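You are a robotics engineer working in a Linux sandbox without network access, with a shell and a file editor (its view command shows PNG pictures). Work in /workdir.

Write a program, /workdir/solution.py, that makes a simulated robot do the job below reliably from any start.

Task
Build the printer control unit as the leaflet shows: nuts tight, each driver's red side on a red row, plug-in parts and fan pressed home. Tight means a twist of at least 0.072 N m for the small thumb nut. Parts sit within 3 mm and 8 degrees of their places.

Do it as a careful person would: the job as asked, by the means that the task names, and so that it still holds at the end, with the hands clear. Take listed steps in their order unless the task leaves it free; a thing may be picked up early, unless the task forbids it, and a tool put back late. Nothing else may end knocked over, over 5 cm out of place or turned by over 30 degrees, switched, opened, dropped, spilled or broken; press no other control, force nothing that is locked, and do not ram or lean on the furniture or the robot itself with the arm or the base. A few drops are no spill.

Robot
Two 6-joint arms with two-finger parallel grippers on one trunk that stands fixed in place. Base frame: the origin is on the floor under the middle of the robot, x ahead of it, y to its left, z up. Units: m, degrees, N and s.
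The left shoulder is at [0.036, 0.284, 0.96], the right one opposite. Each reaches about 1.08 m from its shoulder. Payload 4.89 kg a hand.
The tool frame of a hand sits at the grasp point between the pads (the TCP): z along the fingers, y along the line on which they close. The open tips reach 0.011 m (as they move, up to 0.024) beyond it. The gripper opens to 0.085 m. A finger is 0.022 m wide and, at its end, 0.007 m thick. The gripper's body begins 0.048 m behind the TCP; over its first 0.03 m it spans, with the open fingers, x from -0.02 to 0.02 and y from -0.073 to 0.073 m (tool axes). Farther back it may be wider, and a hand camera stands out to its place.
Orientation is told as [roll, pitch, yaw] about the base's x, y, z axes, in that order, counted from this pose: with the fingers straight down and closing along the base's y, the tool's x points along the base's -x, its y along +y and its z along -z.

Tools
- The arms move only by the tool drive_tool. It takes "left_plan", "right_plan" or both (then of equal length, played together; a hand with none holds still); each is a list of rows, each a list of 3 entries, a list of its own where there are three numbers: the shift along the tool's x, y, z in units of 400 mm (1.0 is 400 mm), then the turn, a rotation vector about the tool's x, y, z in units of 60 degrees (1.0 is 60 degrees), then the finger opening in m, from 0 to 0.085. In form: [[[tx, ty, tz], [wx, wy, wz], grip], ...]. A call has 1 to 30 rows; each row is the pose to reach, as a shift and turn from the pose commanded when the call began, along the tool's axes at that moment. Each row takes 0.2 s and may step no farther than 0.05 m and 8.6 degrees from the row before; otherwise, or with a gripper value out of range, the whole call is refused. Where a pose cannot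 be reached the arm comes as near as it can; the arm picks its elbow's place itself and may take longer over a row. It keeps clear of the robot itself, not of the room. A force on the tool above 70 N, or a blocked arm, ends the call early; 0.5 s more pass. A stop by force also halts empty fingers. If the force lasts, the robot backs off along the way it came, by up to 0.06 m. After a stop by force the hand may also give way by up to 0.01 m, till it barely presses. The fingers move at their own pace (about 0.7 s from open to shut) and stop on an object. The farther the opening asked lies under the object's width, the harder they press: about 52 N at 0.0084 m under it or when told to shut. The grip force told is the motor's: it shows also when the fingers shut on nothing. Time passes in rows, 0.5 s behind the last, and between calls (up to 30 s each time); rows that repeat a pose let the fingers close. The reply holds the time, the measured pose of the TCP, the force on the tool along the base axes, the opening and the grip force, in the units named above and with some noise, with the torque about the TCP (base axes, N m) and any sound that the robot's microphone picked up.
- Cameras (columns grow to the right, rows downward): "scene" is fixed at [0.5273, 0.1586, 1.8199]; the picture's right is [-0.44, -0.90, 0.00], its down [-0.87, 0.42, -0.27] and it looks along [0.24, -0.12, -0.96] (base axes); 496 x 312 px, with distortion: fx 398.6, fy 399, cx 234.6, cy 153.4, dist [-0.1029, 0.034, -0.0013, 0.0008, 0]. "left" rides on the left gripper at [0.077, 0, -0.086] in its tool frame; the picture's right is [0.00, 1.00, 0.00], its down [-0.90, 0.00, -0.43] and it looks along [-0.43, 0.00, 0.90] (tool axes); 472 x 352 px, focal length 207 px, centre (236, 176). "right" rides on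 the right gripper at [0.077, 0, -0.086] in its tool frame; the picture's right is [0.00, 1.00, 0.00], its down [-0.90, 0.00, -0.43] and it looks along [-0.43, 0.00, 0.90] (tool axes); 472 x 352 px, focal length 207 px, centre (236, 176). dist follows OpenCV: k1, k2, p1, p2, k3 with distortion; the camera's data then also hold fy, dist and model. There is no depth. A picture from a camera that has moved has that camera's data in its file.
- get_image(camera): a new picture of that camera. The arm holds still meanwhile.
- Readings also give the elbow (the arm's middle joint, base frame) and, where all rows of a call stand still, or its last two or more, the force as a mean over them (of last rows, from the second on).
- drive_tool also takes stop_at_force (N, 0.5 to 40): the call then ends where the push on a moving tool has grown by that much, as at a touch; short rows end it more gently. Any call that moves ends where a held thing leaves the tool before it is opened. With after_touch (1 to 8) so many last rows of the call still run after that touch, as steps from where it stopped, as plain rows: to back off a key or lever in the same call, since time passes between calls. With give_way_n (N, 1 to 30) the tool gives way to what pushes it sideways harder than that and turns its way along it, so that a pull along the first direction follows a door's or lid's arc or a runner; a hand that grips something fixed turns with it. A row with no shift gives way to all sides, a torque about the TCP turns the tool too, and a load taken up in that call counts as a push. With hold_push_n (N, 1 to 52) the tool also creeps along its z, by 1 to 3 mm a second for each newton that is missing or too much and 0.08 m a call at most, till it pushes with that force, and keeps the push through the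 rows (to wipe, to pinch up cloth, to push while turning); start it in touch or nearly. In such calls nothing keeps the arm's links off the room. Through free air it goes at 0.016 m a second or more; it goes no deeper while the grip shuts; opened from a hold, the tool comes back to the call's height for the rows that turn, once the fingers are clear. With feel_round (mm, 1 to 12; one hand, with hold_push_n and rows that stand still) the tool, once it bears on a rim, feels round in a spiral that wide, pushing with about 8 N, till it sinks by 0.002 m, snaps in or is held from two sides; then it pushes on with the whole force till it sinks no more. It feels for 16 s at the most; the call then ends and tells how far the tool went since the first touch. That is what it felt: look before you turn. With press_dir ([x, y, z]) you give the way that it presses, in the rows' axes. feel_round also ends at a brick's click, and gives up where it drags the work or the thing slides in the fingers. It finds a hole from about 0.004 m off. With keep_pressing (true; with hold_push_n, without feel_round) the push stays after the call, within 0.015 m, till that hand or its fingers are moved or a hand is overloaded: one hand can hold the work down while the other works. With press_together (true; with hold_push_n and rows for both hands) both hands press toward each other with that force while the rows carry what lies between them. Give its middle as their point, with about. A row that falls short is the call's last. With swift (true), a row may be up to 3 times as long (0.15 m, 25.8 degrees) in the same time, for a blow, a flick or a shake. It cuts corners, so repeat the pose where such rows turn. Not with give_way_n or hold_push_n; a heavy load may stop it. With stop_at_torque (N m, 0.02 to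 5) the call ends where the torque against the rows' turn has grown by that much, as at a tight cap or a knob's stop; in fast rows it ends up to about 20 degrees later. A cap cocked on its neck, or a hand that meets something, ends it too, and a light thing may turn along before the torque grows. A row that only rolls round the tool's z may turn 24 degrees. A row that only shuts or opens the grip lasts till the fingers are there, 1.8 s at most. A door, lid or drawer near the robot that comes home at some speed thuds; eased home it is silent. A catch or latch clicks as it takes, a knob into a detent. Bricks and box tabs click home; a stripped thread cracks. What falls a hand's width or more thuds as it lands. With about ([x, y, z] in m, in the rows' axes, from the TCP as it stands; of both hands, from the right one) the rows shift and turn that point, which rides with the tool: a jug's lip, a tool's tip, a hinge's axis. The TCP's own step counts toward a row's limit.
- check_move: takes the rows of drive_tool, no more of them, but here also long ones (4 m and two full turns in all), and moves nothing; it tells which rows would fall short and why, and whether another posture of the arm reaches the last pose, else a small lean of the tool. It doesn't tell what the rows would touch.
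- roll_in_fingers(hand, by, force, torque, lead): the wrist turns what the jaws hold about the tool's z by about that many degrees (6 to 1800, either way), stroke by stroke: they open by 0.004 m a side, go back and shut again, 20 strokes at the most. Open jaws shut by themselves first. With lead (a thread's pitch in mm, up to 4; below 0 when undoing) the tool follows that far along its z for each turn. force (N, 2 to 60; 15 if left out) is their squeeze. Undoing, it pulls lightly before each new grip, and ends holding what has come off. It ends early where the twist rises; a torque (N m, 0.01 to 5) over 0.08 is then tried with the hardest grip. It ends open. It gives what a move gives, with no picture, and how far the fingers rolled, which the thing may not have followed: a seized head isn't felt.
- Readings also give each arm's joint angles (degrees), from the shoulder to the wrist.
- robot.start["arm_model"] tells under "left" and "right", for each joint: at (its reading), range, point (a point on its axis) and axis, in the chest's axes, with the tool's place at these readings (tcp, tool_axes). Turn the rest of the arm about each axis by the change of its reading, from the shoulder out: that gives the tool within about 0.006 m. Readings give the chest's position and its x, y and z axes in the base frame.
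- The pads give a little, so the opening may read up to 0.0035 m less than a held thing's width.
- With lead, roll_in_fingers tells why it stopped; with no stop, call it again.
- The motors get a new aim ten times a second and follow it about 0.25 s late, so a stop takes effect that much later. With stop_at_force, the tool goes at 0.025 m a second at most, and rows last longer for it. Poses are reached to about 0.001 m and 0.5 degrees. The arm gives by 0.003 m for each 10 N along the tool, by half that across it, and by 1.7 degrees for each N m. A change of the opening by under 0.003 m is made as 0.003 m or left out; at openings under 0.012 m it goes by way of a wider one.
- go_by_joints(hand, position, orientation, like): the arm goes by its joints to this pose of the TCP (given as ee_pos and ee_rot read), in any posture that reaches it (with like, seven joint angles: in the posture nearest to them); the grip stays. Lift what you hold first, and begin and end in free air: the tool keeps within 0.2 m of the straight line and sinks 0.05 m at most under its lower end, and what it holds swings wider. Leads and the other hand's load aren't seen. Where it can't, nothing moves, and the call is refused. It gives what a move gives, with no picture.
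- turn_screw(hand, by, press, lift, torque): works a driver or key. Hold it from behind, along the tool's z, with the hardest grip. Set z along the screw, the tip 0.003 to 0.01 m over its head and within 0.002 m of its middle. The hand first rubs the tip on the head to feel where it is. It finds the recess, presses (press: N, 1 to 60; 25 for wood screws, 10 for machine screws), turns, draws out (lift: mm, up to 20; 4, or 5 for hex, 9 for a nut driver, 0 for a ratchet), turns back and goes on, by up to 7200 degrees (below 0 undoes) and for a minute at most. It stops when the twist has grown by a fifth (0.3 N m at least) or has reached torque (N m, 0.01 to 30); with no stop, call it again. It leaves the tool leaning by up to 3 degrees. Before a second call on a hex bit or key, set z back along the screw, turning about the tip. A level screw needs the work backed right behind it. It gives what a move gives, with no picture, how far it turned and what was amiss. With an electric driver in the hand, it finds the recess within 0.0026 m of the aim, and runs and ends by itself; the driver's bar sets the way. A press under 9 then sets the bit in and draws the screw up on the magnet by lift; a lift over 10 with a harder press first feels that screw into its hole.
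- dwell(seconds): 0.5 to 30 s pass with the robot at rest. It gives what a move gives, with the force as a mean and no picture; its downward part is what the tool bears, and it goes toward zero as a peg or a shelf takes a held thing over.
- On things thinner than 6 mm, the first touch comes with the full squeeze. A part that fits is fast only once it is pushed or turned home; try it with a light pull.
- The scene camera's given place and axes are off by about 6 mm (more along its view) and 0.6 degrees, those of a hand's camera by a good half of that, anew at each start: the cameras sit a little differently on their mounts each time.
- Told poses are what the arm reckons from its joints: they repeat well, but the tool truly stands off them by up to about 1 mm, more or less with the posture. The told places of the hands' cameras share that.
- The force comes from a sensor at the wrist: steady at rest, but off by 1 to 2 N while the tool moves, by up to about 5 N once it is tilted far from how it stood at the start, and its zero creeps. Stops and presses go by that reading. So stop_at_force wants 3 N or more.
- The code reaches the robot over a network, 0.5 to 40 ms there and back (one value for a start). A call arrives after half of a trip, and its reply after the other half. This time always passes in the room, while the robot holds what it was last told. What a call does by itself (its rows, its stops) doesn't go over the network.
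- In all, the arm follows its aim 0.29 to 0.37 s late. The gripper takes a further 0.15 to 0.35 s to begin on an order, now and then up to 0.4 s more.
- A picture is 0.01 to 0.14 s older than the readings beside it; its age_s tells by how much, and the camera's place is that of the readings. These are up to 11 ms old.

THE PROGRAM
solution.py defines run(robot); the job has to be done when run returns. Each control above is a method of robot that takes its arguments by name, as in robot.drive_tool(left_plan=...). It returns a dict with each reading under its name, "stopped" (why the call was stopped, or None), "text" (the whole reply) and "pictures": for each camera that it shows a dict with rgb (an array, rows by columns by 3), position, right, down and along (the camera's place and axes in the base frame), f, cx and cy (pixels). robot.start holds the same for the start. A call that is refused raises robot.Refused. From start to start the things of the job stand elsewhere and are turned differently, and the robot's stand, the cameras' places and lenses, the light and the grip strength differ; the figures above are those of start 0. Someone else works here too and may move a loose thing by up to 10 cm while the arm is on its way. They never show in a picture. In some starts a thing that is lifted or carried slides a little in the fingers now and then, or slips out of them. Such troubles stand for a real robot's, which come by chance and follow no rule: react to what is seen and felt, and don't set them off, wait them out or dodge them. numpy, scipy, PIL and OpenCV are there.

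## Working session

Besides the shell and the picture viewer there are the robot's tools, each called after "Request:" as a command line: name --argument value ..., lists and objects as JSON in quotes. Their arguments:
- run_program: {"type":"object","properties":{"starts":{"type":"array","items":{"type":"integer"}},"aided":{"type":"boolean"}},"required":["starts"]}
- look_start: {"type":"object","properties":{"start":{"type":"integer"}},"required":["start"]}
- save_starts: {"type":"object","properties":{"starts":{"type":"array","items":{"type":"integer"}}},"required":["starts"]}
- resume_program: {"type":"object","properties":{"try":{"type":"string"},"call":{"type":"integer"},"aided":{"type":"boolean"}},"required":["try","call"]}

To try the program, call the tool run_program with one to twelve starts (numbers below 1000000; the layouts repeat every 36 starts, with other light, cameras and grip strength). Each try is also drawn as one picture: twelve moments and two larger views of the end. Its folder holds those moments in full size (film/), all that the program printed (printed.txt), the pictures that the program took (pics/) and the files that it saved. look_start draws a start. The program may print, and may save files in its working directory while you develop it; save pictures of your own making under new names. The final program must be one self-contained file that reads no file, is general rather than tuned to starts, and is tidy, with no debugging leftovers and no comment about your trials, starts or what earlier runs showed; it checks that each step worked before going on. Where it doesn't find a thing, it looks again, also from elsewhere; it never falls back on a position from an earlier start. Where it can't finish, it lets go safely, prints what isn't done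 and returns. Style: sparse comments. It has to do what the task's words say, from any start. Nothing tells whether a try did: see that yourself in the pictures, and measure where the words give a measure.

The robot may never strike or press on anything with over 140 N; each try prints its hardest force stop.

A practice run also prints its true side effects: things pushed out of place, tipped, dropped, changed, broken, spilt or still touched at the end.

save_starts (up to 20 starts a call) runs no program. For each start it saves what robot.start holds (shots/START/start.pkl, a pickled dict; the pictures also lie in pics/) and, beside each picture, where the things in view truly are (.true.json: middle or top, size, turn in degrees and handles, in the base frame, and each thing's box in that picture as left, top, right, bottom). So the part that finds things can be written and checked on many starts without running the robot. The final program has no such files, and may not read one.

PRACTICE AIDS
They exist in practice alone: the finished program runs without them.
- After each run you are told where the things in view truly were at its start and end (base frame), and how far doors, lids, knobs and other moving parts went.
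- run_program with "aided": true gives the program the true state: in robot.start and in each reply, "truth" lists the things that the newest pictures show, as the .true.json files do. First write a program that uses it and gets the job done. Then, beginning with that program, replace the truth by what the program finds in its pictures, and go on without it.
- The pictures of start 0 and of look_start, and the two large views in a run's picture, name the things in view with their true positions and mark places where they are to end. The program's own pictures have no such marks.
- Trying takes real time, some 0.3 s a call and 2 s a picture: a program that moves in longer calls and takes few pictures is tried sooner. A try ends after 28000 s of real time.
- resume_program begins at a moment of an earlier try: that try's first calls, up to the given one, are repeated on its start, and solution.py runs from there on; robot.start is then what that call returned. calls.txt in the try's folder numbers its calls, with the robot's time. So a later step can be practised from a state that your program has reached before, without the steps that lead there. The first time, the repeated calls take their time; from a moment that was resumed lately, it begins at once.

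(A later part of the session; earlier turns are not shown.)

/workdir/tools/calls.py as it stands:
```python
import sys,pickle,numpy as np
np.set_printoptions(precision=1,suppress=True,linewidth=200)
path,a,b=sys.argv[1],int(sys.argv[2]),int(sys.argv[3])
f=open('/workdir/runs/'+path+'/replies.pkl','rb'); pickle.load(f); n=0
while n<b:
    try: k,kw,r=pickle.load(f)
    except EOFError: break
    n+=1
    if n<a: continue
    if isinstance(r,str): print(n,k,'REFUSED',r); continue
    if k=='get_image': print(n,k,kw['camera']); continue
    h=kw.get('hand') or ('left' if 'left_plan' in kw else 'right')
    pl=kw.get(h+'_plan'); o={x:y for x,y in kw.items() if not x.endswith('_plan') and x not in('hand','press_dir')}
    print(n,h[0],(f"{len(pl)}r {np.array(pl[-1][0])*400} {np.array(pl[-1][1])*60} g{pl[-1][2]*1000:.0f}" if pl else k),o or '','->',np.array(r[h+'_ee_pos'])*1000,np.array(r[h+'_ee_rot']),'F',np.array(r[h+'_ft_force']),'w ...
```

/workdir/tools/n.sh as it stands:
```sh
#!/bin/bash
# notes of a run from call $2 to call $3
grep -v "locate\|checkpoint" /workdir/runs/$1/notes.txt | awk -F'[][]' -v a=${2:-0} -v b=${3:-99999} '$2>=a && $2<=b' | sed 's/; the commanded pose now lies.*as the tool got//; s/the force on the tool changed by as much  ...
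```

```bash
cd /workdir; cat dev/p8_job.py
```

```text
# ---------------------------------------------------------------- moving about

def for_at_most(seconds, options):
    """Passes the options on until so much processor time has been spent on them."""
    end = time.process_time() + seconds
    return itertools.takewhile(lambda _: time.process_time() < end, options)


class Workcell:
    """Both arms, and what they know of the table."""

    def __init__(self, robot):
        readings = dict(robot.start)
        self.arms = [Arm(robot, hand, readings) for hand in HANDS]
        self.scene, self.sweeps = Scene(), 0

    def other(self, arm):
        return self.arms[arm is self.arms[0]]

    def room(self, arm, T, opening):
        """Free mm round the hand and what it holds, the table included."""
        solids = [(gripper(round(opening)), T)] + ([(arm.held.shape, T @ arm.hold)] if arm.held else [])
        return min(min(self.scene.room(*solid), self.scene.height(*solid)) for solid in solids)

    def route(self, arm, T, opening):
        """Poses that lead up, across and down to T, clear of everything known."""
        scene, start, hand = self.scene, arm.pose, gripper(round(opening))
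        first, last = joints(arm.hand, start), joints(arm.hand, T)
        count = int(max(gap(start, T)[0] / 35, np.abs(last - first).max() / 12)) + 1
        stations = [frame(start[:3, 3] * (1 - t) + T[:3, 3] * t, tool_pose(arm.hand, first * (1 - t) + last * t))
                    for t in np.linspace(0, 1, count + 1)]
        ceiling = 35 if arm.held or count < 3 else 100
        lifts = []
        for S in stations:
            S[0, 3] -= max(apply(S, hand.corners)[:, 0].max() + 0.016 - scene.back, 0) * (count > 2)
            lift = max(ceiling - scene.height(hand, S), 0)
            while lift < 150 and self.room(arm, shifted(S, Z * lift * MM), opening) < (15 if count > 2 else 5):
                lift += 10
            lifts.append(lift)
        for k, S in enumerate(stations):
            S[2, 3] += max(lifts[max(k - 1, 0):k + 2]) * MM
            while joints(arm.hand, S)[2] < JOINT_LOW[2]:
                S[:2, 3] += unit(SHOULDER * MIRROR[arm.hand] - S[:3, 3])[:2] * 3 * MM
        path, step = [start], 25 if arm.held else 40
        for S in stations[:1] * 2 + stations[1:] + stations[-1:] + [T]:
            path += straight(path[-1], S, step)
        return path[1:]

    def travel(self, arm, T, opening=None, alone=True):
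        if alone:
            self.park(self.other(arm))
        widest = arm.width if opening is None else max(arm.width, opening)
        stopped = arm.follow(self.route(arm, T, np.clip(widest, 0, 85)) + [T], opening)
        if stopped or gap(arm.pose, T)[0] > 5:
            raise Setback(f'the {arm.hand} arm did not arrive: {stopped}')

    def park(self, arm):
        place = np.array([0.6, 0.44, self.scene.table + 0.2]) * MIRROR[arm.hand]
        if np.linalg.norm(arm.pose[:3, 3] - place) > 0.02:
            self.travel(arm, downward(place), alone=False)

    def vantage(self, point, arms=None, unlike=()):
        """An arm and a pose for a close look at a point, from another side than the given views."""
        options = []
        for arm, yaw, lean, distance in itertools.product(arms or self.arms, range(0, 360, 30), (0, 15, 30), (55, 80, 110)):
            outward = unit((point - SHOULDER * MIRROR[arm.hand]) * (1, 1, 0))
            T = above(frame(point, rot(np.cross(outward, Z) * lean * DEG) @ rot(Z * yaw * DEG) @ DOWN), distance)
            sight = unit(apply(T, CAMERA[:3, 3]) - point)
            if not arm.held and arm.leeway(T, shifted(T, Z * 0.04)) > 0:
                cost = np.abs(joints(arm.hand, T) - joints(arm.hand, arm.pose)).max() / 150 + distance / 40
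                cost += 3 * ramp(sight[2], 0.9, 1) + 3 * ramp(sight[2], 0.7, 0.4)
                for other in (unit(view.pose[:3, 3] - point) for view in unlike):
                    cost += 3 * ramp(sight @ other, 0.8, 1) + abs(unit(sight[:2]) @ unit(other[:2]))
                options.append((cost, arm, T))
        for _, arm, T in sorted(options, key=lambda option: option[0]):
            if self.room(arm, T, 85) > 10 and not self.scene.hidden(T @ arm.mount, point):
                return arm, T
        raise Setback('found no place to look from')

    def sweep(self):
        """Pictures of the whole table, each arm taking its own half, and each time from other places."""
        views, aside = [], np.array([(0, 0, 0), (-0.02, 0.05, 0.01), (-0.04, -0.04, 0.02)][self.sweeps % 3])
        self.sweeps += 1
        for arm in self.arms:
            for x, pitch, ys in ((0.73, 0, (0.09, 0.29, 0.49)), (0.87, -10, (0.49, 0.29, 0.09))):
                for y in ys:
                    if arm.line(downward((aside + (x, y, 0.9)) * MIRROR[arm.hand], 0, pitch), 85, rest=1):
                        raise Setback('an arm was stopped above the table')
                    views.append(arm.look())
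            arm.line(downward(np.array([0.6, 0.44, 0.93]) * MIRROR[arm.hand]))
        return views

    def survey(self):
        """Finds everything on the table anew, but for what is built already."""
        scene, first = self.scene, self.scene.sides is None
        for arm in self.arms if not first else ():
            self.park(arm)
        views = self.sweep()
        for arm in self.arms if first else ():
            arm.mount = find_mount([view for view in views if view.arm is arm][1])
        T = scene.find_large('supply', 'warm', views, np.arange(0.69, 0.78, 0.02) if first else [scene.table])
        if T is None:
            raise Setback('the supply is not to be seen')
        T = refine(SHAPES['supply'], T, nearest_views(views, T[:3, 3], 5), (3, 3, 5 if first else 0.3, 0.05, 0.05, 1)).pose
        if first:
            scene.things, scene.table = [Thing('supply', T)], T[2, 3]
            scene.things[0].placed = True
            scene.find_bounds(views)
        scene.shift(scene.one('supply'), T)
        scene.things = [thing for thing in scene.things if thing.placed or thing.kind == 'rest']
        if not scene.one('board'):
            T = scene.find_large('board', 'blue', views, scene.table + np.array([12] if first else [0, 12, 30, 50]) * MM)
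            if T is None:
                raise Setback('the board is not to be seen')
            scene.things.append(Thing('board', T))
        if first:
            calibrate(views, scene.things)
            scene.table = scene.one('supply').pose[2, 3]
            scene.things.append(Thing('rest', scene.one('board').pose))
        scene.find_caddy(views)
        scene.take_in(views)
        if first:
            scene.find_blots(views)
            scene.sides = [extreme(thing.centre[1] for thing in scene.things if thing.kind != 'other') for extreme in (min, max)]

    def look_at(self, point, target=None, unlike=(), wanted=None):
        arm, T = self.vantage(point, unlike=unlike)
        self.travel(arm, T, 85)
        view = arm.look()
        self.scene.review(view, target, wanted)
        return view

    def search(self, kind, near, radius):
        """Looks closely at the table, outward from a point, until one more thing of a kind turns up."""
        scene, views, known = self.scene, [], len(self.scene.loose(kind))
        grid = itertools.product(np.arange(scene.front + 0.02, scene.back - 0.01, 0.035), np.arange(-0.56, 0.6, 0.035))
        points = [near * (1, 1, 0)] + [np.array([x, y, 0]) for x, y in grid]
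        points = sorted((point for point in points if np.linalg.norm(point - points[0]) < radius),
                        key=lambda point: np.linalg.norm(point - points[0]))
        for wanted, point in itertools.product((1, 2), points):
            point = point + Z * (scene.table + 8 * MM)
            while min(thing.distance(point) for thing in scene.things if thing.placed) < 0:
                point = point + Z * 8 * MM
            seen = [view for view in scene.witnesses(views, point) if np.linalg.norm(view.pose[:3, 3] - point) < 0.25]
            if len(seen) < wanted:
                with contextlib.suppress(Setback):
                    views.append(self.look_at(point, None, seen, kind))
                if len(scene.loose(kind)) > known:
                    return


# ---------------------------------------------------------------- taking, passing and putting down

class Handler(Workcell):
    def __init__(self, robot):
        super().__init__(robot)
        self.misses = []

    def grasp_room(self, thing, grasp):
        """How to carry out a grasp here: its cost, the tool's pose and the opening to come in with; or None."""
        scene, shut = self.scene, gripper(round(grasp.width))
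        T = thing.pose @ grasp.tool
        floor = 0.8 + (scene.height(*thing.solid) if thing.kind not in LANDMARK else 0)
        deepest = max(max(floor, 0.8) - scene.height(shut, T), 0) / -T[2, 2]
        for short in (0, 1, 2, 3, 5, 7, 9, 11):
            S = above(T, deepest + short)
            if bite(thing.shape, inv(thing.pose) @ S, grasp.width) < (1.4 if short < 4 or grasp.use == 'move' else 4):
                return None
            if scene.room(shut, S, [thing]) > 0.3:
                break
        else:
            return None
        options = []
        for margin in (14, 9, 6):
            opening = max(round(grasp.width + margin), 13)
            room = min(scene.room(gripper(opening), above(S, back)) for back in (2, 14, 28))
            options.append((0.6 * max(3.5 - room, 0) + (14 - margin) / 10 + short / 3, S, opening, room))
            if room > 3.5:
                break
        best = min(options, key=lambda option: option[0])
        return best[:3] if best[3] > 0.8 else None

    def best_grasp(self, things, uses):
        """The cheapest workable way to take one of the things; uses(arm, thing, grasp, T) tells the cost of what follows."""
        best = (np.inf,)
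        for least, grasps in ((0, usual_grasps), (6, awkward_grasps)):
            options = [(self.grasp_cost(arm, thing, grasp), arm, thing, grasp)
                       for thing in things if best[0] > least for grasp in grasps(thing) for arm in self.arms]
            for cost, arm, thing, grasp in for_at_most(40, sorted(options, key=lambda option: option[0])):
                if cost >= best[0]:
                    break
                way = self.grasp_room(thing, grasp)
                if way and cost + way[0] < best[0]:
                    extra = uses(arm, thing, grasp, way[1])
                    if extra is not None and self.scene.lodged(thing) and self.brace(self.other(arm), way[1], thing.pose) is None:
                        extra += 10
                    if extra is not None and cost + way[0] + extra < best[0]:
                        best = (cost + way[0] + extra, arm, thing, grasp, *way[1:])
        return best[1:] or None

    def grasp_cost(self, arm, thing, grasp):
        T = thing.pose @ grasp.tool
        if T[2, 2] > -0.6 or arm.leeway(T, above(T, 45)) <= 0:
            return np.inf
        cost = grasp.cost + 2 * (1 + T[2, 2]) + np.abs(joints(arm.hand, T) - joints(arm.hand, arm.pose)).max() / 200
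        alike = [np.linalg.norm(miss[:3, 3] - T[:3, 3]) < 10 * MM and abs(miss[:3, 1] @ T[:3, 1]) > 0.95 for miss in self.misses]
        cost += 4 * (grasp.use != 'move' and thing.perched(self.scene))
        return cost + 2.5 * sum(alike) + thing.failures + 4 * ramp(thing.quality, 0.55, 0.3)

    def pick(self, find, uses):
        """Takes one of the things that find() gives, after a fresh look at it from above the grasp."""
        scene, looks, vanished = self.scene, [], []
        for _ in range(12):
            things = find()
            if not things:
                raise Missing('it is not to be seen')
            thing = next((thing for thing in things if thing.unsure(scene)), None)
            if thing:
                thing.failures += 1
                self.look_at(thing.centre, thing, scene.recent if thing.perched(scene) else thing.views)
                continue
            plan = self.best_grasp([thing for thing in things if thing.perched(scene) or thing.felt] or things, uses)
            if not plan:
                thing = min(things, key=lambda thing: thing.failures)
                thing.failures += 1
                if thing.failures >= 2 and not self.draw_out(thing) and thing.failures >= 4:
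                    raise Setback('there is no way to take hold of it')
                self.look_at(thing.centre, thing, thing.views[:2])
                continue
            arm, thing, grasp, T, opening = plan
            if thing.felt:
                thing.felt = False
                return self.take(*plan)
            for back, wide in ((35, 85), (35, opening + 20), (50, 85), (50, opening), (70, opening)):
                if self.room(arm, above(T, back), min(wide, 85)) > 8:
                    break
            blind = (thing.failures >= 2 or any(np.linalg.norm(thing.centre - point) < 12 * MM for point in vanished)
                     or scene.exposure(above(T, back) @ arm.mount, thing) < 0.5)
            distance, angle = gap(arm.pose, T)
            if looks and thing.views[:1] == looks[-1:] and (blind or looks[-1].arm is arm and distance < 90 and angle < 50):
                if thing.kind != 'nut' or grasp.use != 'set' or self.gauge(arm, thing, T, opening):
                    return self.take(*plan)
                continue
            count = len(scene.loose(thing.kind))
            if blind:
                looks.append(self.look_at(thing.centre, thing, looks))
            else:
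                self.travel(arm, above(T, back), min(wide, 85))
                looks.append(arm.look())
                scene.review(looks[-1], thing)
            if len(scene.loose(thing.kind)) < count:
                NOTE('gone', thing.kind)
                vanished.append(thing.centre)
                self.search(thing.kind, thing.centre, 0.13)
        raise Setback('it could not be made out well enough')

    def strokes(self, thing):
        """The ways to slide a thing with a fingertip on its top to where it can be gripped: arm, first pose, shift."""
        scene, hand, dots = self.scene, gripper(0), apply(thing.pose, thing.shape.dots)
        top = dots[dots[:, 2] > dots[:, 2].max() - 1.5 * MM]
        top = top[top[:, 0] <= np.median(top[:, 0])].mean(0)
        poses = [downward(top, yaw, lean) for lean in (0, -12, 12, -24, 24, -36, 36) for yaw in range(0, 360, 15)]
        poses = [T @ frame(np.array([(PAD - 2) * np.sign(T[2, 0].round(3)), 0, -fingertip(0)]) * MM) for T in poses]
        poses = [(arm, T) for T in poses for arm in self.arms
                 if arm.leeway(T, above(T, 30)) > 0 and scene.room(hand, shifted(T, Z * MM), [thing]) > 0.3]
        poses.sort(key=lambda option: -min(scene.room(hand, shifted(option[1], Z * MM), [thing]), 5))
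        raised = shifted(thing.pose, Z * 1.5 * MM)
        least = min(scene.room(thing.shape, raised, [thing]), 1) - 1
        for distance, turn in for_at_most(60, itertools.product((30, 55, 80), sorted(range(-165, 181, 15), key=abs))):
< truncated lines 270-391 >
... """A pose in which a hand's fingertips hold the caddy down while the other, at tool, rocks a part out; or None."""
        scene, caddy, hand = self.scene, self.scene.one('caddy'), gripper(0)
        busy = [Thing('other', shifted(part @ spin(X, ROCK * side), Z * 7 * MM) @ inv(part) @ tool, gripper(20)) for side in BOTH]
        points = np.array(list(itertools.product(range(-65, 66, 13), (-3, 2), [5]))) * MM
        half, pull = caddy.shape.half[0, :2], apply(inv(caddy.pose), part[:3, 3])[:2]
        leverage = np.min([(half + side * points[:, :2]) / np.maximum(half + side * pull, MM) for side in BOTH], (0, 2))
        for point in apply(caddy.pose, points[np.argsort(-leverage)[:np.sum(leverage > 0.35)]]):
            outward = unit((point - SHOULDER * MIRROR[helper.hand]) * (1, 1, 0))
            for lean, swing, yaw in itertools.product((15, 25, 35), (0, -40, 40, -80, 80, -120, 120), range(0, 360, 45)):
                T = frame(point, rot(np.cross(rot(Z * swing * DEG) @ outward, Z) * lean * DEG) @ rot(Z * yaw * DEG) @ DOWN)
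                T = shifted(T, point - apply(T, hand.corners)[apply(T, hand.corners)[:, 2].argmin()])
                apart = min((above(T, 240) - above(other.pose, 240))[1, 3] * MIRROR[helper.hand][1] for other in busy)
                if (apart > 0.16 and helper.leeway(T, above(T, 50)) > 2 and scene.room(hand, shifted(T, Z * 2 * MM)) > 1
                        and min(other.distance(apply(T, hand.dots[::5])).min() for other in busy) > 10 * MM):
                    return T
        return None

    def reach_in(self, arm, T, opening):
        """Brings a hand close to the other one, which stays where it is."""
        busy = self.other(arm)
        self.scene.things.append(Thing('other', busy.pose, gripper(round(busy.span))))
        try:
            self.travel(arm, T, opening, alone=False)
        finally:
            self.scene.things.pop()

    def check_grip(self, arm):
        if not arm.gripping:
            raise Setback('it slipped from the fingers')
        if not arm.fitting:
            arm.span, arm.shaken = arm.width, True

    def fit_hold(self, arm, view):
        """Fits the held part to a picture: where it was thought to be, and where it may have slid to. Gives both fits."""
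        kind, shape, T, others = arm.held.kind, arm.held.shape, view.tool @ arm.hold, self.scene.others(None)
        pivot = frame(apply(view.tool, Z * (fingertip(arm.span) - 4) * MM), view.tool)
        rocks = kind in FUSES and arm.span < 8
        roll, pitch = 6 if rocks else 0.7, 0.3 if kind in ROUND else 3
        fits = [refine(shape, T, [view], (1.5, 0.25, 1, roll, pitch, 0.7), others, pivot, (3, 2, 1.5))]
        slides, spreads = [(3, 0, 0), (-3, 0, 0), (0, 3, 0)], (1.5, 0.25, 1.5, roll, 4, 0.7)
        if arm.shaken or fits[0].quality < 0.2:
            slides = itertools.product((-4, 0, 4), (-3, 0, 3, 6, 9), (-8, 0, 8))
            spreads = (2, 2, 2, max(roll, 3), 4, 3) if arm.shaken else spreads
        elif kind not in FUSES:
            slides += [(0, 0, 8), (0, 0, -8)]
        starts = [frame(np.array([x, 0, z]) * MM) @ spin(Y, pitch) for x, z, pitch in slides]
        for start in starts + [spin(X, 8), spin(X, -8)] * rocks:
            fit = refine(shape, pivot @ start @ inv(pivot) @ T, [view], spreads, others, pivot, (3, 2, 1.5))
            fits += [fit] * bool(bite(shape, inv(fit.pose) @ view.tool, arm.span) > 1 or arm.shaken)
        for fit in fits:
            fit.hold = inv(view.tool) @ fit.pose
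            fit.pixels = view.project(apply(fit.pose, shape.corners))
        return fits[0], max(fits, key=lambda fit: fit.quality + 0.13 * (fit is fits[0]))

    def measure_hold(self, arm, view):
        """Finds how the part sits in the fingers now. A slide has to show against another background too."""
        self.check_grip(arm)
        kind, (near, fit) = arm.held.kind, self.fit_hold(arm, view)
        if fit is not near and not arm.shaken:
            start = arm.pose
            arm.line(above(start, 25), step=12, rest=1)
            unmoved, best = self.fit_hold(arm, arm.look())
            NOTE('  second look', [round(f.quality, 2) for f in (near, fit, unmoved, best)], np.abs(best.pixels - fit.pixels).mean().round(1))
            if best is unmoved or np.abs(best.pixels - fit.pixels).mean() > 1.5:
                fit = max(near, unmoved, key=lambda fit: fit.quality)
            arm.line(start, step=12)
        NOTE('hold', kind, view.number, 'q', round(near.quality, 2), round(fit.quality, 2), 'moved', ((apply(fit.hold, arm.held.shape.centre) - apply(arm.hold, arm.held.shape.centre)) / MM).round(1), (rotvec(fit.hold @ inv(arm.hold)) / DEG).round(1), 'w %.1f' % arm.width)
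        arm.seen = fit.quality > 0.4 and kind not in FUSES
        if fit.quality > 0.15:
            arm.hold = fit.hold
        if arm.shaken and fit.quality < 0.4:
            raise Setback('it has turned in the fingers')
        arm.shaken = False
        if kind == 'driver' and arm.hold[2, 2] < -0.9 and turned_round(view, view.tool @ arm.hold):
            NOTE('FLIP')
            arm.hold = arm.hold @ spin(Z, 180)

    def inspect(self, arm, R):
        """Measures the held part against a bare patch of the table, with the tool turned as given."""
        points, free, far = self.spots(arm.pose[:3, 3])
        centre = apply(arm.hold, arm.held.shape.centre)
        for k, back in itertools.product(np.argsort(far / 100 + 5 * ramp(free, 35, 10))[:60], (45, 75, 105)):
            T = frame(points[k] - R @ (centre + unit(centre - arm.mount[:3, 3]) * back * MM), R)
            if arm.leeway(T) > 0 and self.room(arm, T, arm.span) > 10:
                self.travel(arm, T)
                return self.measure_hold(arm, arm.look())
        return self.measure_hold(arm, arm.look())

    def let_go(self, arm, margin=10, back=25):
        thing = arm.held
        thing.pose, thing.views = arm.pose @ arm.hold, []
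        arm.grip(max(arm.span + margin, 12.5))
        arm.held = None
        if thing not in self.scene.things:
            self.scene.things.append(thing)
        arm.line(above(arm.pose, back), step=8)
        return thing

    def spots(self, near, step=0.02):
        """Places on the table with how much free room they have, in mm, and how far they are from a point."""
        scene = self.scene
        points = np.array(list(itertools.product(np.arange(scene.front + 0.03, scene.back - 0.07, step),
                                                 np.arange(*scene.sides, step), [scene.table + 5 * MM])))
        free = np.min([thing.distance(points) for thing in scene.things]
                      + [np.linalg.norm(points - blot, axis=1) - 25 * MM for blot in scene.blots], 0)
        return points, free / MM, np.linalg.norm((points - near)[:, :2], axis=1) / MM

    def meeting(self, giver, grasp):
        """A pose of the part, low over the table, where the other hand can take it with this grasp; and its cost."""
        taker, own = self.other(giver), inv(giver.hold)
        local = axes(unit(own[:3, 2] - grasp.tool[:3, 2]), -unit(own[:3, 2] + grasp.tool[:3, 2]))
        points, free, far = self.spots(giver.pose[:3, 3], 0.04)
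        costs = far / 150 + 3 * ramp(free, 50, 0) + 3 * ramp(points[:, 0] - self.scene.front, 0.12, 0.03) + 4 * np.abs(points[:, 1])
        options = [(costs[k] + abs(yaw) / 40 + abs(tip) / 15 + height / 40, k, yaw, tip, height) for k in np.argsort(costs)[:25]
                   for yaw in (0, -20, 20, -40, 40) for tip in (0, -12, 12) for height in (55, 80, 115)]
        facing = axes(-Y * MIRROR[giver.hand], Z)
        for cost, k, yaw, tip, height in sorted(options):
            R = rot(Z * yaw * DEG) @ rot(X * tip * DEG) @ facing @ local.T
            P = frame(points[k] + Z * height * MM - R @ giver.held.shape.centre, R)
            A, B = P @ own, P @ grasp.tool
            if (giver.leeway(A, above(A, 50)) > 2 and taker.leeway(B, above(B, 50)) > 2
                    and self.room(giver, A, giver.span + 12) > 14 and self.room(taker, B, grasp.width + 12) > 14):
                return cost, P
        return None

    def fitted(self, giver, grasp):
        """The other hand's tool pose on the part, drawn back until its fingers clear the giver's; or None."""
        own = gripper(round(giver.span))
        for tool in (above(grasp.tool, short) for short in (0, 0.7, 1.4, 2.1, 2.8)):
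            fingers = [apply(giver.hold @ tool, gripper(round(grasp.width + margin)).dots) for margin in (0, 12)]
            if own.distance(np.concatenate(fingers)).min() > 1.2 * MM and bite(giver.held.shape, tool, grasp.width) > 3.2:
                return tool
        return None

    def hand_over(self, giver, grasps):
        """Passes the part to the other hand, which takes it with one of the grasps."""
        taker, thing = self.other(giver), giver.held
        options = [(self.fitted(giver, grasp), cost + grasp.cost, grasp) for cost, grasp in grasps]
        options = [(cost + gap(tool, grasp.tool)[0], grasp) for tool, cost, grasp in options if tool is not None]
        options = [(self.meeting(giver, grasp), cost, grasp) for cost, grasp in sorted(options, key=lambda option: option[0])[:8]]
        options = [(found[0] + cost, found[1], grasp) for found, cost, grasp in options if found]
        if not options:
            raise Setback('the hands cannot meet')
        _, P, grasp = min(options, key=lambda option: option[0])
        self.travel(giver, P @ inv(giver.hold))
        self.measure_hold(giver, giver.look())
        tool, opening = self.fitted(giver, grasp), grasp.width + 12
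        if tool is None:
            raise Setback('it has slid too far into the fingers to be passed on')
        T = giver.pose @ giver.hold @ tool
        self.reach_in(taker, above(T, 45), opening)
        self.check_grip(giver)
        taker.line(above(T, 16), step=12, rest=1)
        fit = refine(thing.shape, T @ inv(tool), [taker.look()], (1, 1.5, 1, 1, 1, 1),
                     [(gripper(round(giver.span)), giver.pose)], T @ frame(Z * 20 * MM), (3, 2, 1.5))
        NOTE('taker', 'q %.2f' % fit.quality, 'support %.0f' % fit.support, (fit.x[:3] / MM).round(1), (fit.x[3:] / DEG).round(1), 'short %.1f' % gap(tool, grasp.tool)[0])
        if fit.quality > 0.25:
            T = T @ frame(Y * np.clip(fit.x[1], -2.5 * MM, 2.5 * MM))
        touched = taker.line(T, step=4, rest=1, stop_at_force=4)
        off = apply(inv(T), taker.pose[:3, 3]) / MM
        taker.span = grasp.width
        if off[2] > -2:
            if touched or abs(off[1]) > 0.4:
                taker.line(above(T, bool(touched) * (1 - off[2])), rest=1)
            off = apply(inv(T), taker.pose[:3, 3]) / MM
            taker.shut()
        NOTE('handover', 'touched', bool(touched), off.round(1), 'width %.1f of %.1f' % (taker.width, grasp.width), giver.force, taker.force)
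        if not taker.fitting:
            taker.grip(opening)
            taker.line(above(T, 50), step=12)
            raise Setback('the other hand did not get hold of it')
        giver.grip(max(giver.span + 12, 13))
        giver.held, taker.held, taker.hold, taker.shaken = None, thing, frame(off * (-MM, 0, -MM)) @ inv(tool), False
        giver.line(above(giver.pose, 50), step=12)
        self.check_grip(taker)
        return taker

    def resting_place(self, arm, thing, hold, width, pickers=(), keep_out=None, use=None):
        """A tool pose that lays the thing down where one of the pickers can take it well; or None.

        Without pickers the thing goes down just as it is held, wherever there is room.
        """
        scene, shape, kind = self.scene, thing.shape, thing.kind
        points, free, far = self.spots(thing.centre)
        free -= min(shape.radius / MM, 40)
        if keep_out:
            free = np.minimum(free, keep_out(points) - min(shape.radius / MM, 55))
        costs = far / 100 + 6 * ramp(free, 35, 8) + 3 * ramp(points[:, 0] - scene.front - shape.radius, 0.06, 0.01)
        good = [k for k in np.argsort(costs) if free[k] > 8 and points[k, 0] > scene.front + min(shape.radius, 0.05) + 0.01
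                and any(picker.spans(points[k]) for picker in pickers or [arm])][:40]
        level, up = thing.pose[:3, :3], thing.pose[2, :3]
        if pickers:
            closing, approach = inv(hold)[:3, 1:3].T
            rests = [R @ rest for rest in RESTS[kind] for R in turns(kind)
                     if kind in ROUND or -0.5 < rest[2] and (rest[2] < 0.9 or kind in STANDING)]
            rests = [rest for rest in rests if rest @ approach < -0.55]
            if not rests:
                return None
            rest = max(rests, key=lambda rest: rest @ up - abs(rest @ closing) + 3 * round(rest[2] ** 3) * (kind in ROUND))
            level = level @ Rotation.align_vectors([up], [rest])[0].as_matrix()
        shut, yaws = gripper(round(width)), sorted(range(-150, 181, 30), key=abs)
        for k, yaw in for_at_most(8, itertools.product(good, yaws)):
            R = rot(Z * yaw * DEG) @ level
            P = frame(points[k] - R @ shape.centre, R)
            P[2, 3] -= scene.height(shape, P) * MM
            T = P @ inv(hold)
            T[2, 3] -= min(scene.height(shut, T), 0) * MM
            if (T[2, 2] < -0.55 and arm.leeway(T, above(T, 30)) > 0 and scene.room(gripper(round(width + 12)), T) > 6
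                    and scene.room(shape, P) > 8 and (not pickers or self.takeable(Thing(kind, P), pickers, use))):
                return T
        return None

    def takeable(self, thing, pickers, use):
        """Whether one of the pickers could take the thing with room to spare, to turn it or by a grasp that use gives a cost for."""
        for grasp, picker in itertools.product(good_grasps(thing), pickers):
            T, turning = thing.pose @ grasp.tool, grasp.use == 'move'
            if (T[2, 2] < (-0.6 if turning else -0.9) and picker.leeway(T, above(T, 45)) > 5
                    and (turning or not use or use(picker, grasp, grasp.tool) is not None)):
                way = self.grasp_room(thing, grasp)
                if way and self.scene.room(gripper(way[2]), way[1], [thing]) > 8:
                    return True
        return False

    def put_down(self, arm, pickers, keep_out=None, use=None):
        arm.held.pose = arm.pose @ arm.hold
        for wanted in (pickers, ()):
            T = self.resting_place(arm, arm.held, arm.hold, arm.span, wanted, keep_out, use)
            if T is not None:
                self.travel(arm, shifted(T, Z * 15 * MM))
                self.check_grip(arm)
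                return self.set_free(arm, 20)
        raise Setback('there is no place to put it down')

    def set_free(self, arm, depth):
        """Lowers the held thing until it touches, and lets it go."""
        if arm.line(shifted(arm.pose, -Z * depth * MM), step=4, rest=1, stop_at_force=4):
            arm.line(shifted(arm.pose, Z * 0.6 * MM))
        return self.let_go(arm)
```

```bash
cd /workdir; sed -n 268,393p dev/p8_job.py
```

```text
        least = min(scene.room(thing.shape, raised, [thing]), 1) - 1
        for distance, turn in for_at_most(60, itertools.product((30, 55, 80), sorted(range(-165, 181, 15), key=abs))):
            shift = rot(Z * turn * DEG) @ X * -distance * MM
            steps = np.outer(np.linspace(0, 1, distance // 4)[1:], shift)
            if (top + shift)[0] < scene.front + 0.04 or any(scene.room(thing.shape, shifted(raised, step), [thing]) < least for step in steps):
                continue
            scene.things.remove(thing)
            grippable = self.best_grasp([Thing(thing.kind, shifted(thing.pose, shift * 0.7))], lambda *_: 0)
            scene.things.append(thing)
            for arm, T in poses if grippable else ():
                if arm.leeway(shifted(T, shift)) > 0 and all(scene.room(hand, shifted(T, step + Z * MM), [thing]) > 0.3 for step in steps):
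                    yield arm, T, shift

    def draw_out(self, thing):
        """Slides a small part that the fingers cannot get round to a freer place; tells whether there was a way."""
        arm, T, shift = next(self.strokes(thing) if thing.shape.radius < 0.03 else iter(()), (None,) * 3)
        if not arm:
            return False
        self.travel(arm, above(T, 20), 0)
        self.scene.recent = []
        touched = arm.line(shifted(T, -Z * 3 * MM), step=3, rest=1, stop_at_force=3)
        NOTE('draw out', thing.kind, bool(touched), (arm.pose[:3, 3] - T[:3, 3]) / MM, shift / MM, T[:3, 2])
        if touched and arm.pose[2, 3] < T[2, 3] + 3 * MM:
            arm.line(shifted(arm.pose, shift), step=3, hold_push_n=4, press_dir=(-arm.pose[2, :3]).tolist(), stop_at_force=12)
            thing.pose, thing.views = shifted(thing.pose, (arm.pose[:3, 3] - T[:3, 3]) * (1, 1, 0)), []
        arm.line(above(arm.pose, 25), step=8)
        return True

    def gauge(self, arm, nut, T, opening):
        """Tells by the width of a nut's upper end whether it stands upright, which a picture leaves unsure."""
        spare = 8.4 + fingertip(14) - (T[2, 3] - nut.pose[2, 3]) / MM
        if spare < -0.8:
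            return True
        T, width = shifted(T, Z * max(spare, 0) * MM), 0
        self.travel(arm, above(T, 15), opening)
        arm.grip(opening)
        for order in () if arm.line(T, step=4, rest=2, stop_at_force=4) else (17.5, 14, 8.5):
            arm.grip(order)
            if arm.width > order + 0.9:
                width = arm.width
                break
        NOTE('gauge', '%.1f' % width)
        arm.grip(opening)
        arm.line(above(T, 15), step=8)
        if 10 < width < 13:
            nut.pose, nut.felt = self.scene.weigh('nut', nut.pose @ END_OVER_END, nut.views[:1], False).pose, True
        elif not 13 < width < 17:
            nut.failures, nut.views = nut.failures + 1, []
        return 13 < width < 17

    def take(self, arm, thing, grasp, T, opening):
        scene, shut = self.scene, gripper(round(grasp.width))
        self.travel(arm, above(T, 18), opening)
        scene.recent = []
        arm.grip(opening)
        unloaded = arm.steady_force() if scene.on_caddy(thing) else None
        advance = fingertip(grasp.width) - fingertip(opening)
        lowest = thing.kind not in LANDMARK and scene.height(shut, T) < scene.height(*thing.solid) + 1.3
        touched = arm.line(above(T, -(2.2 + advance) * lowest), step=4, rest=1, stop_at_force=4)
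        early = -apply(inv(T), arm.pose[:3, 3])[2] / MM
        NOTE('descent', thing.kind, grasp.use, 'lowest', lowest, 'touched', bool(touched), 'early %.1f' % early, arm.force)
        if touched:
            arm.line(above(arm.pose, 0.8 + max(advance, 0)))
        hold = inv(T if touched and lowest and early < 1 else arm.pose) @ thing.pose
        arm.span = grasp.width
        if not touched or early < 2:
            arm.shut()
        NOTE('grip', 'width %.1f of %.1f' % (arm.width, grasp.width))
        if grasp.use == 'move' and arm.gripping and 2.5 < arm.width < grasp.width + 6:
            arm.span = arm.width
        if not arm.fitting:
            self.misses.append(T)
            arm.grip(opening)
            arm.line(above(T, 30), step=10)
            raise Setback('the fingers did not get hold of it')
        if thing.kind == 'relay' and abs(hold[1, 2]) < 0.3 and (arm.width > 15.5) != (abs(hold[1, 0]) > 0.7):
            NOTE('QUARTER')
            hold, arm.span = hold @ spin(Z, 90), arm.width
        arm.held, arm.hold, arm.shaken = thing, hold, False
        if thing.kind != 'supply':
            scene.things.remove(thing)
            self.lift(arm, unloaded)
        return arm, grasp

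    def lift(self, arm, unloaded):
        """Lifts what has just been gripped; leaves it if it sits fast or, judging by the unloaded force, brings more along."""
        start = arm.pose
        if self.scene.lodged(arm.held):
            self.work_loose(arm, unloaded)
        raised = shifted(arm.pose, Z * 9 * MM)
        stuck = arm.follow(straight(arm.pose, raised, 5) + straight(raised, above(raised, 18), 6), stop_at_force=6)
        stuck = stuck or np.linalg.norm(arm.force) > 7 or unloaded is not None and unloaded[2] - arm.steady_force()[2] > 1.1
        NOTE('lifted', stuck, unloaded, arm.force, arm.width) if unloaded is not None or stuck else 0
        if stuck and arm.gripping:
            self.misses.append(start)
            arm.line(start, step=3, stop_at_force=8)
            self.let_go(arm)
            raise Setback('it is stuck')
        self.check_grip(arm)

    def work_loose(self, arm, unloaded):
        """Rocks the gripped part up out of the caddy while the other hand holds that down."""
        helper, part = self.other(arm), arm.pose @ arm.hold
        T = self.brace(helper, arm.pose, part)
        NOTE('brace', T is not None and T[:3, 3])
        if T is None:
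            return
        self.reach_in(helper, above(shifted(T, Z * 12 * MM), 35), 0)
        helper.line(shifted(T, Z * 12 * MM), step=12, stop_at_force=6)
        helper.line(shifted(T, -Z * 4 * MM), step=4, stop_at_force=4)
        helper.follow([helper.pose] * 6, hold_push_n=30, press_dir=(-helper.pose[2, :3]).tolist(), keep_pressing=True)
        for rise in (5, 7, 8, 9, 9, 10, 10):
            path = [arm.pose]
            for lean in (ROCK, -ROCK) * 4 + (0,):
                path += straight(path[-1], shifted(part @ spin(X, lean), Z * rise * MM) @ inv(arm.hold), 2, 7)
            arm.follow(path[1:], stop_at_force=25)
            NOTE('rocked', rise, arm.force, helper.force, arm.width)
            if np.linalg.norm(arm.steady_force() - unloaded) < 2.5 or helper.force[2] < 10:
                break
        helper.ease_off()
        helper.line(shifted(above(helper.pose, 50), Z * 20 * MM), step=12)

    def brace(self, helper, tool, part):
        """A pose in which a hand's fingertips hold the caddy down while the other, at tool, rocks a part out; or None."""
        scene, caddy, hand = self.scene, self.scene.one('caddy'), gripper(0)
        busy = [Thing('other', shifted(part @ spin(X, ROCK * side), Z * 7 * MM) @ inv(part) @ tool, gripper(20)) for side in BOTH]
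```

```bash
cd /workdir; tools/n.sh 039_start57 555 600 190; echo; tools/n.sh 039_start59 738 790 170
```

```text
[556] pressed -0.5 [0.1 0.9 2.1]
[557] === slot 14 blue fuse
[564] descent blue fuse pass lowest True touched True early 2.7 [-1.5 -1.3 -0.2]
[565] grip width 31.6 of 18.3
[567] SETBACK blue fuse Setback('the fingers did not get hold of it') take 
[568] === slot 14 blue fuse
[573] descent blue fuse pass lowest True touched True early 3.1 [-2.  -3.4  0.7]
[574] grip width 32.0 of 18.3
[576] SETBACK blue fuse Setback('the fingers did not get hold of it') take 
[577] === slot 14 blue fuse
[582] descent blue fuse move lowest True touched True early 3.4 [-1.8 -2.5  0.3]
[583] grip width 28.1 of 19.2
[585] SETBACK blue fuse Setback('the fingers did not get hold of it') take 
[586] === slot 14 blue fuse
[593] descent blue fuse move lowest True touched False early -2.7 [-0.5 -2.   1.9]
[594] grip width 18.8 of 19.0

[746] SETBACK fan Setback('there is no way to take hold of it') pick 
[747] === slot 18 fan
[747] SETBACK fan Setback('there is no way to take hold of it') pick 
[747] === slot 18 fan
[747] SETBACK fan Setback('there is no way to take hold of it') pick 
[747] === slot 18 fan
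[747] SETBACK fan Setback('there is no way to take hold of it') pick 
[747] === slot 18 fan
[747] SETBACK fan Setback('there is no way to take hold of it') pick 
[774] === slot 18 fan
[779] descent fan pass lowest False touched False early 0.4 [ 0.6 -0.8 -1.1]
[780] grip width 6.0 of 5.5
[784] hold fan 122 q 0.7 0.7 moved [-0.8  0.1  0.1] [ 0.1 -0.3 -0.2] w 6.0
[787] taker q 0.85 support 104 [-0.7  0.1  0.7] [-0.2  0.3 -0.2] short 0.0
[789] handover touched False [ 0.6  0.1 -0.7] width 40.0 of 40.0 [-2.7 -3.5 -2.4] [-0.5  2.6 -0.7]
```

```bash
cd /workdir; python3 tools/calls.py 039_start57 557 596 | cut -c1-230; echo; tools/n.sh 039_start56 500 572 150; tools/n.sh 039_start55 535 552 150
```

```text
557 r 2r [ -0.2  -0.4 -13.8] [-0.1  0.2 -0. ] g0  -> [787.6  88.  837.5] [-0.1 -0.2 -0.4] F [-0.3  1.3  0.7] w0.0 t 1722.2  
558 r 22r [ 183.6 -529.5  -92.7] [-0.1  0.2 -0.4] g0  -> [ 601.1 -440.1  929.6] [0.1 0.4 0.2] F [0.  1.4 0.6] w0.0 t 1727.4  
559 l 30r [-216.3 -223.9   67.6] [  -0.9    6.3 -138.8] g52  -> [815.9 215.3 862.4] [  4.7   0.9 138.8] F [-1.7 -2.5 -0.6] w51.6 t 1734.7  
560 l 8r [42.8 -1.2 71.7] [ -0.8  -0.2 -19.7] g52  -> [845.4 182.2 791.7] [  5.6  -1.  158.2] F [-2.  -2.2 -0.1] w51.6 t 1737.0  
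561 get_image left
562 l 6r [-0.4  2.9 18.4] [ 5.2  0.7 -1.1] g32  -> [843.2 178.  773.7] [  0.3  -0.6 159.5] F [-1.9 -1.9  0.2] w31.6 t 1739.3  
563 l 1r [-0.  0.  0.] [ 0.  0. -0.] g32  -> [843.2 178.  773.9] [  0.3  -0.6 159.5] F [-1.5 -2.1  0.3] w31.6 t 1740.2  
564 l 7r [-0.2  0.  21.2] [-0.1  0.2  0.1] g32 {'stop_at_force': 4} -> [843.  178.  758.4] [  0.2  -0.5 159.5] F [-1.5 -1.3 -0.2] w31.6 t 1742.1 stopped in row 7 (left ha 
565 l 1r [ 0.   0.  -1.6] [-0. -0.  0.] g32  -> [842.9 178.  760.1] [  0.3  -0.4 159.5] F [-1.7 -2.  -0.6] w31.6 t 1743.0  
566 l 1r [0. 0. 0.] [ 0.  0. -0.] g32  -> [843.  177.9 760.2] [  0.3  -0.4 159.5] F [-1.4 -2.  -0.8] w31.6 t 1743.8  
567 l 3r [ -0.2  -0.1 -25.5] [-0.1 -0.   0.1] g32  -> [843.3 178.  785.5] [  0.2  -0.4 159.5] F [-1.5 -2.4 -0.4] w31.6 t 1745.1  
568 l 3r [ -0.  -0. -30.] [ 0.  0. -0.] g32  -> [843.3 178.2 815.4] [  0.3  -0.4 159.5] F [-2.2 -2.5 -1.1] w31.6 t 1746.4  
569 l 6r [ 0.  -0.   9.7] [-0.1 -0.   0.1] g85  -> [843.3 178.1 805.9] [  0.3  -0.4 159.5] F [-2.1 -2.3 -0.4] w85.3 t 1749.2  
570 get_image left
571 l 6r [-1.1  0.2 32.5] [0.3 1.1 0.4] g32  -> [842.4 178.1 773.4] [  0.    0.4 158.7] F [-1.7 -2.7 -0.4] w32.0 t 1751.7  
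572 l 1r [-0.  0.  0.] [ 0. -0.  0.] g32  -> [842.5 178.1 773.5] [  0.    0.4 158.7] F [-1.5 -2.6 -0.3] w32.0 t 1752.6  
573 l 7r [-0.4  0.1 21.1] [-0.   0.3 -0.4] g32 {'stop_at_force': 4} -> [841.9 178.7 758.5] [  0.2   0.8 159.2] F [-2.  -3.4  0.7] w32.0 t 1754.4 stopped in row 6 (left ha 
574 l 1r [ 0.   0.  -1.6] [0. 0. 0.] g32  -> [841.6 178.7 760.2] [  0.3   0.8 159.2] F [-2.1 -2.4 -0.2] w32.0 t 1755.2  
575 l 1r [0. 0. 0.] [-0.  0.  0.] g32  -> [841.7 178.7 760.2] [  0.3   0.8 159.2] F [-2.1 -2.5 -0.6] w32.0 t 1756.1  
576 l 3r [  0.6   0.5 -25.2] [ 0.3 -0.1  0.1] g32  -> [841.7 178.6 785.3] [  0.3   0.8 159.2] F [-1.1 -2.5 -1.3] w32.0 t 1757.4  
577 l 4r [  0.   0. -30.] [-0.  0.  0.] g32  -> [841.2 178.1 815.2] [  0.3   0.8 159.2] F [-1.8 -2.5 -1. ] w32.0 t 1758.9  
578 l 7r [-18.   -0.5  23.3] [ 0.3 11.2  0.1] g48  -> [825.1 185.  792.1] [ -0.3  12.  158.9] F [-1.9 -2.6 -0.9] w48.0 t 1761.6  
579 get_image left
580 l 6r [-0.7  0.5 17.6] [-0.3 -0.  -0.3] g28  -> [828.  183.2 774.6] [ -0.3  11.9 158.9] F [-2.  -3.2 -0.8] w28.1 t 1764.1  
581 l 1r [0. 0. 0.] [ 0. -0. -0.] g28  -> [828.  183.2 774.6] [ -0.3  11.9 158.9] F [-1.7 -3.4 -1. ] w28.1 t 1765.0  
582 l 7r [-0.3 -0.1 20.4] [-0.3  0.1 -0.3] g28 {'stop_at_force': 4} -> [830.7 182.3 760.5] [  0.2  12.1 159.5] F [-1.8 -2.5  0.3] w28.1 t 1766.9 stopped in row 7 (left ha 
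583 l 1r [ 0.   0.  -1.2] [-0.  0. -0.] g28  -> [830.5 182.1 761.6] [  0.3  12.1 159.5] F [-2.3 -2.9 -0.7] w28.1 t 1767.8  
584 l 1r [-0.  0.  0.] [-0.  0. -0.] g28  -> [830.6 182.1 761.6] [  0.3  12.1 159.5] F [-2.3 -3.3 -0.5] w28.1 t 1768.6  
585 l 3r [ -0.3  -0.2 -25.5] [ 0.2 -0.1  0.3] g28  -> [825.5 184.2 786.9] [  0.3  12.1 159.5] F [-1.8 -4.  -1.7] w28.1 t 1769.9  
586 l 3r [  0.   0. -30.] [-0.  0. -0.] g28  -> [818.9 186.8 815.3] [  0.3  12.1 159.5] F [-1.9 -3.5 -1.4] w28.1 t 1771.2  
587 l 12r [11.9  2.4 28.5] [ -2.9 -11.9  30.2] g85  -> [835.2 178.3 790.3] [  0.   -0.3 129.1] F [-1.5 -2.  -0.9] w85.3 t 1775.3  
588 get_image left
589 l 19r [-3.8 -0.3  0.3] [ 0.2  0.3 60. ] g85  -> [832.9 181.6 790.7] [-0.2 -0.2 68.8] F [-1.7 -2.5 -0.8] w85.3 t 1781.7  
590 get_image left
591 l 6r [ 0.1 -0.9 16.6] [-0.2  0.2 -0.5] g33  -> [833.6 180.9 773.8] [ 0.   0.3 69.3] F [-1.8 -1.7 -0.7] w32.8 t 1785.2  
592 l 1r [-0.  0.  0.] [ 0.  0. -0.] g33  -> [833.6 180.9 773.9] [ 0.   0.3 69.3] F [-2.3 -1.8 -0.1] w32.8 t 1786.1  
593 l 7r [-0.5 -0.  20.9] [ 0.  -0.3 -0. ] g33 {'stop_at_force': 4} -> [834.2 181.2 753.4] [-0.2 -0.2 69.3] F [-0.5 -2.   1.9] w32.8 t 1788.2  
594 l 6r [0 0 0] [0 0 0] g0  -> [833.7 181.2 754.4] [ 0.   0.  69.7] F [-1.9 -1.9  4.4] w18.8 t 1790.9  
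595 l 6r [  0.  -0. -27.] [0. 0. 0.] g0 {'stop_at_force': 6} -> [834.  181.2 779.7] [ 0.   0.  69.7] F [-1.7 -2.5 -1.7] w18.8 t 1792.8  
596 l 13r [-65.1 103.2   9.7] [ 1.2 -2.3 -0. ] g0  -> [760.3 278.7 770.4] [-1.4 -2.5 69.3] F [-1.9 -2.3 -0.4] w18.8 t 1796.1  

[506] descent red fuse pass lowest False touched False early -0.3 [-0.5  0.5 -0.6]
[507]    | stopped in row 6: the held thing left the tool 
[507] grip width 0.0 of 18.3
[509] SETBACK red fuse Setback('the fingers did not get hold of it') take 
[509] === slot 13 red fuse
[519] descent red fuse move lowest True touched False early -2.6 [-0.4  1.1  0.2]
[520] grip width 19.2 of 19.2
[531] descent red fuse move lowest True touched False early -2.7 [-0.5  1.7 -0.9]
[532] grip width 18.0 of 19.2
[546] descent red fuse move lowest True touched True early -1.4 [-0.5  0.1  1.5]
[548] grip width 0.0 of 18.8
[550] SETBACK red fuse Setback('the fingers did not get hold of it') take 
[550] === slot 13 red fuse
[556] descent red fuse pass lowest True touched True early -2.0 [-0.9  1.4  0.7]
[558] grip width 0.0 of 18.3
[560] SETBACK red fuse Setback('the fingers did not get hold of it') take 
[560] === slot 13 red fuse
[568] descent red fuse pass lowest True touched False early -2.4 [-0.5  1.2  0.6]
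[569] grip width 18.0 of 18.3
[535] === slot 14 blue fuse
[541] descent blue fuse move lowest True touched True early 2.7 [ 0.1 -3.2  0.6]
[542] grip width 28.3 of 19.2
[544] SETBACK blue fuse Setback('the fingers did not get hold of it') take 
[545] === slot 14 blue fuse
[550] descent blue fuse move lowest False touched False early 0.6 [-0.3 -1.5  0.5]
[551] grip width 19.2 of 21.4
```

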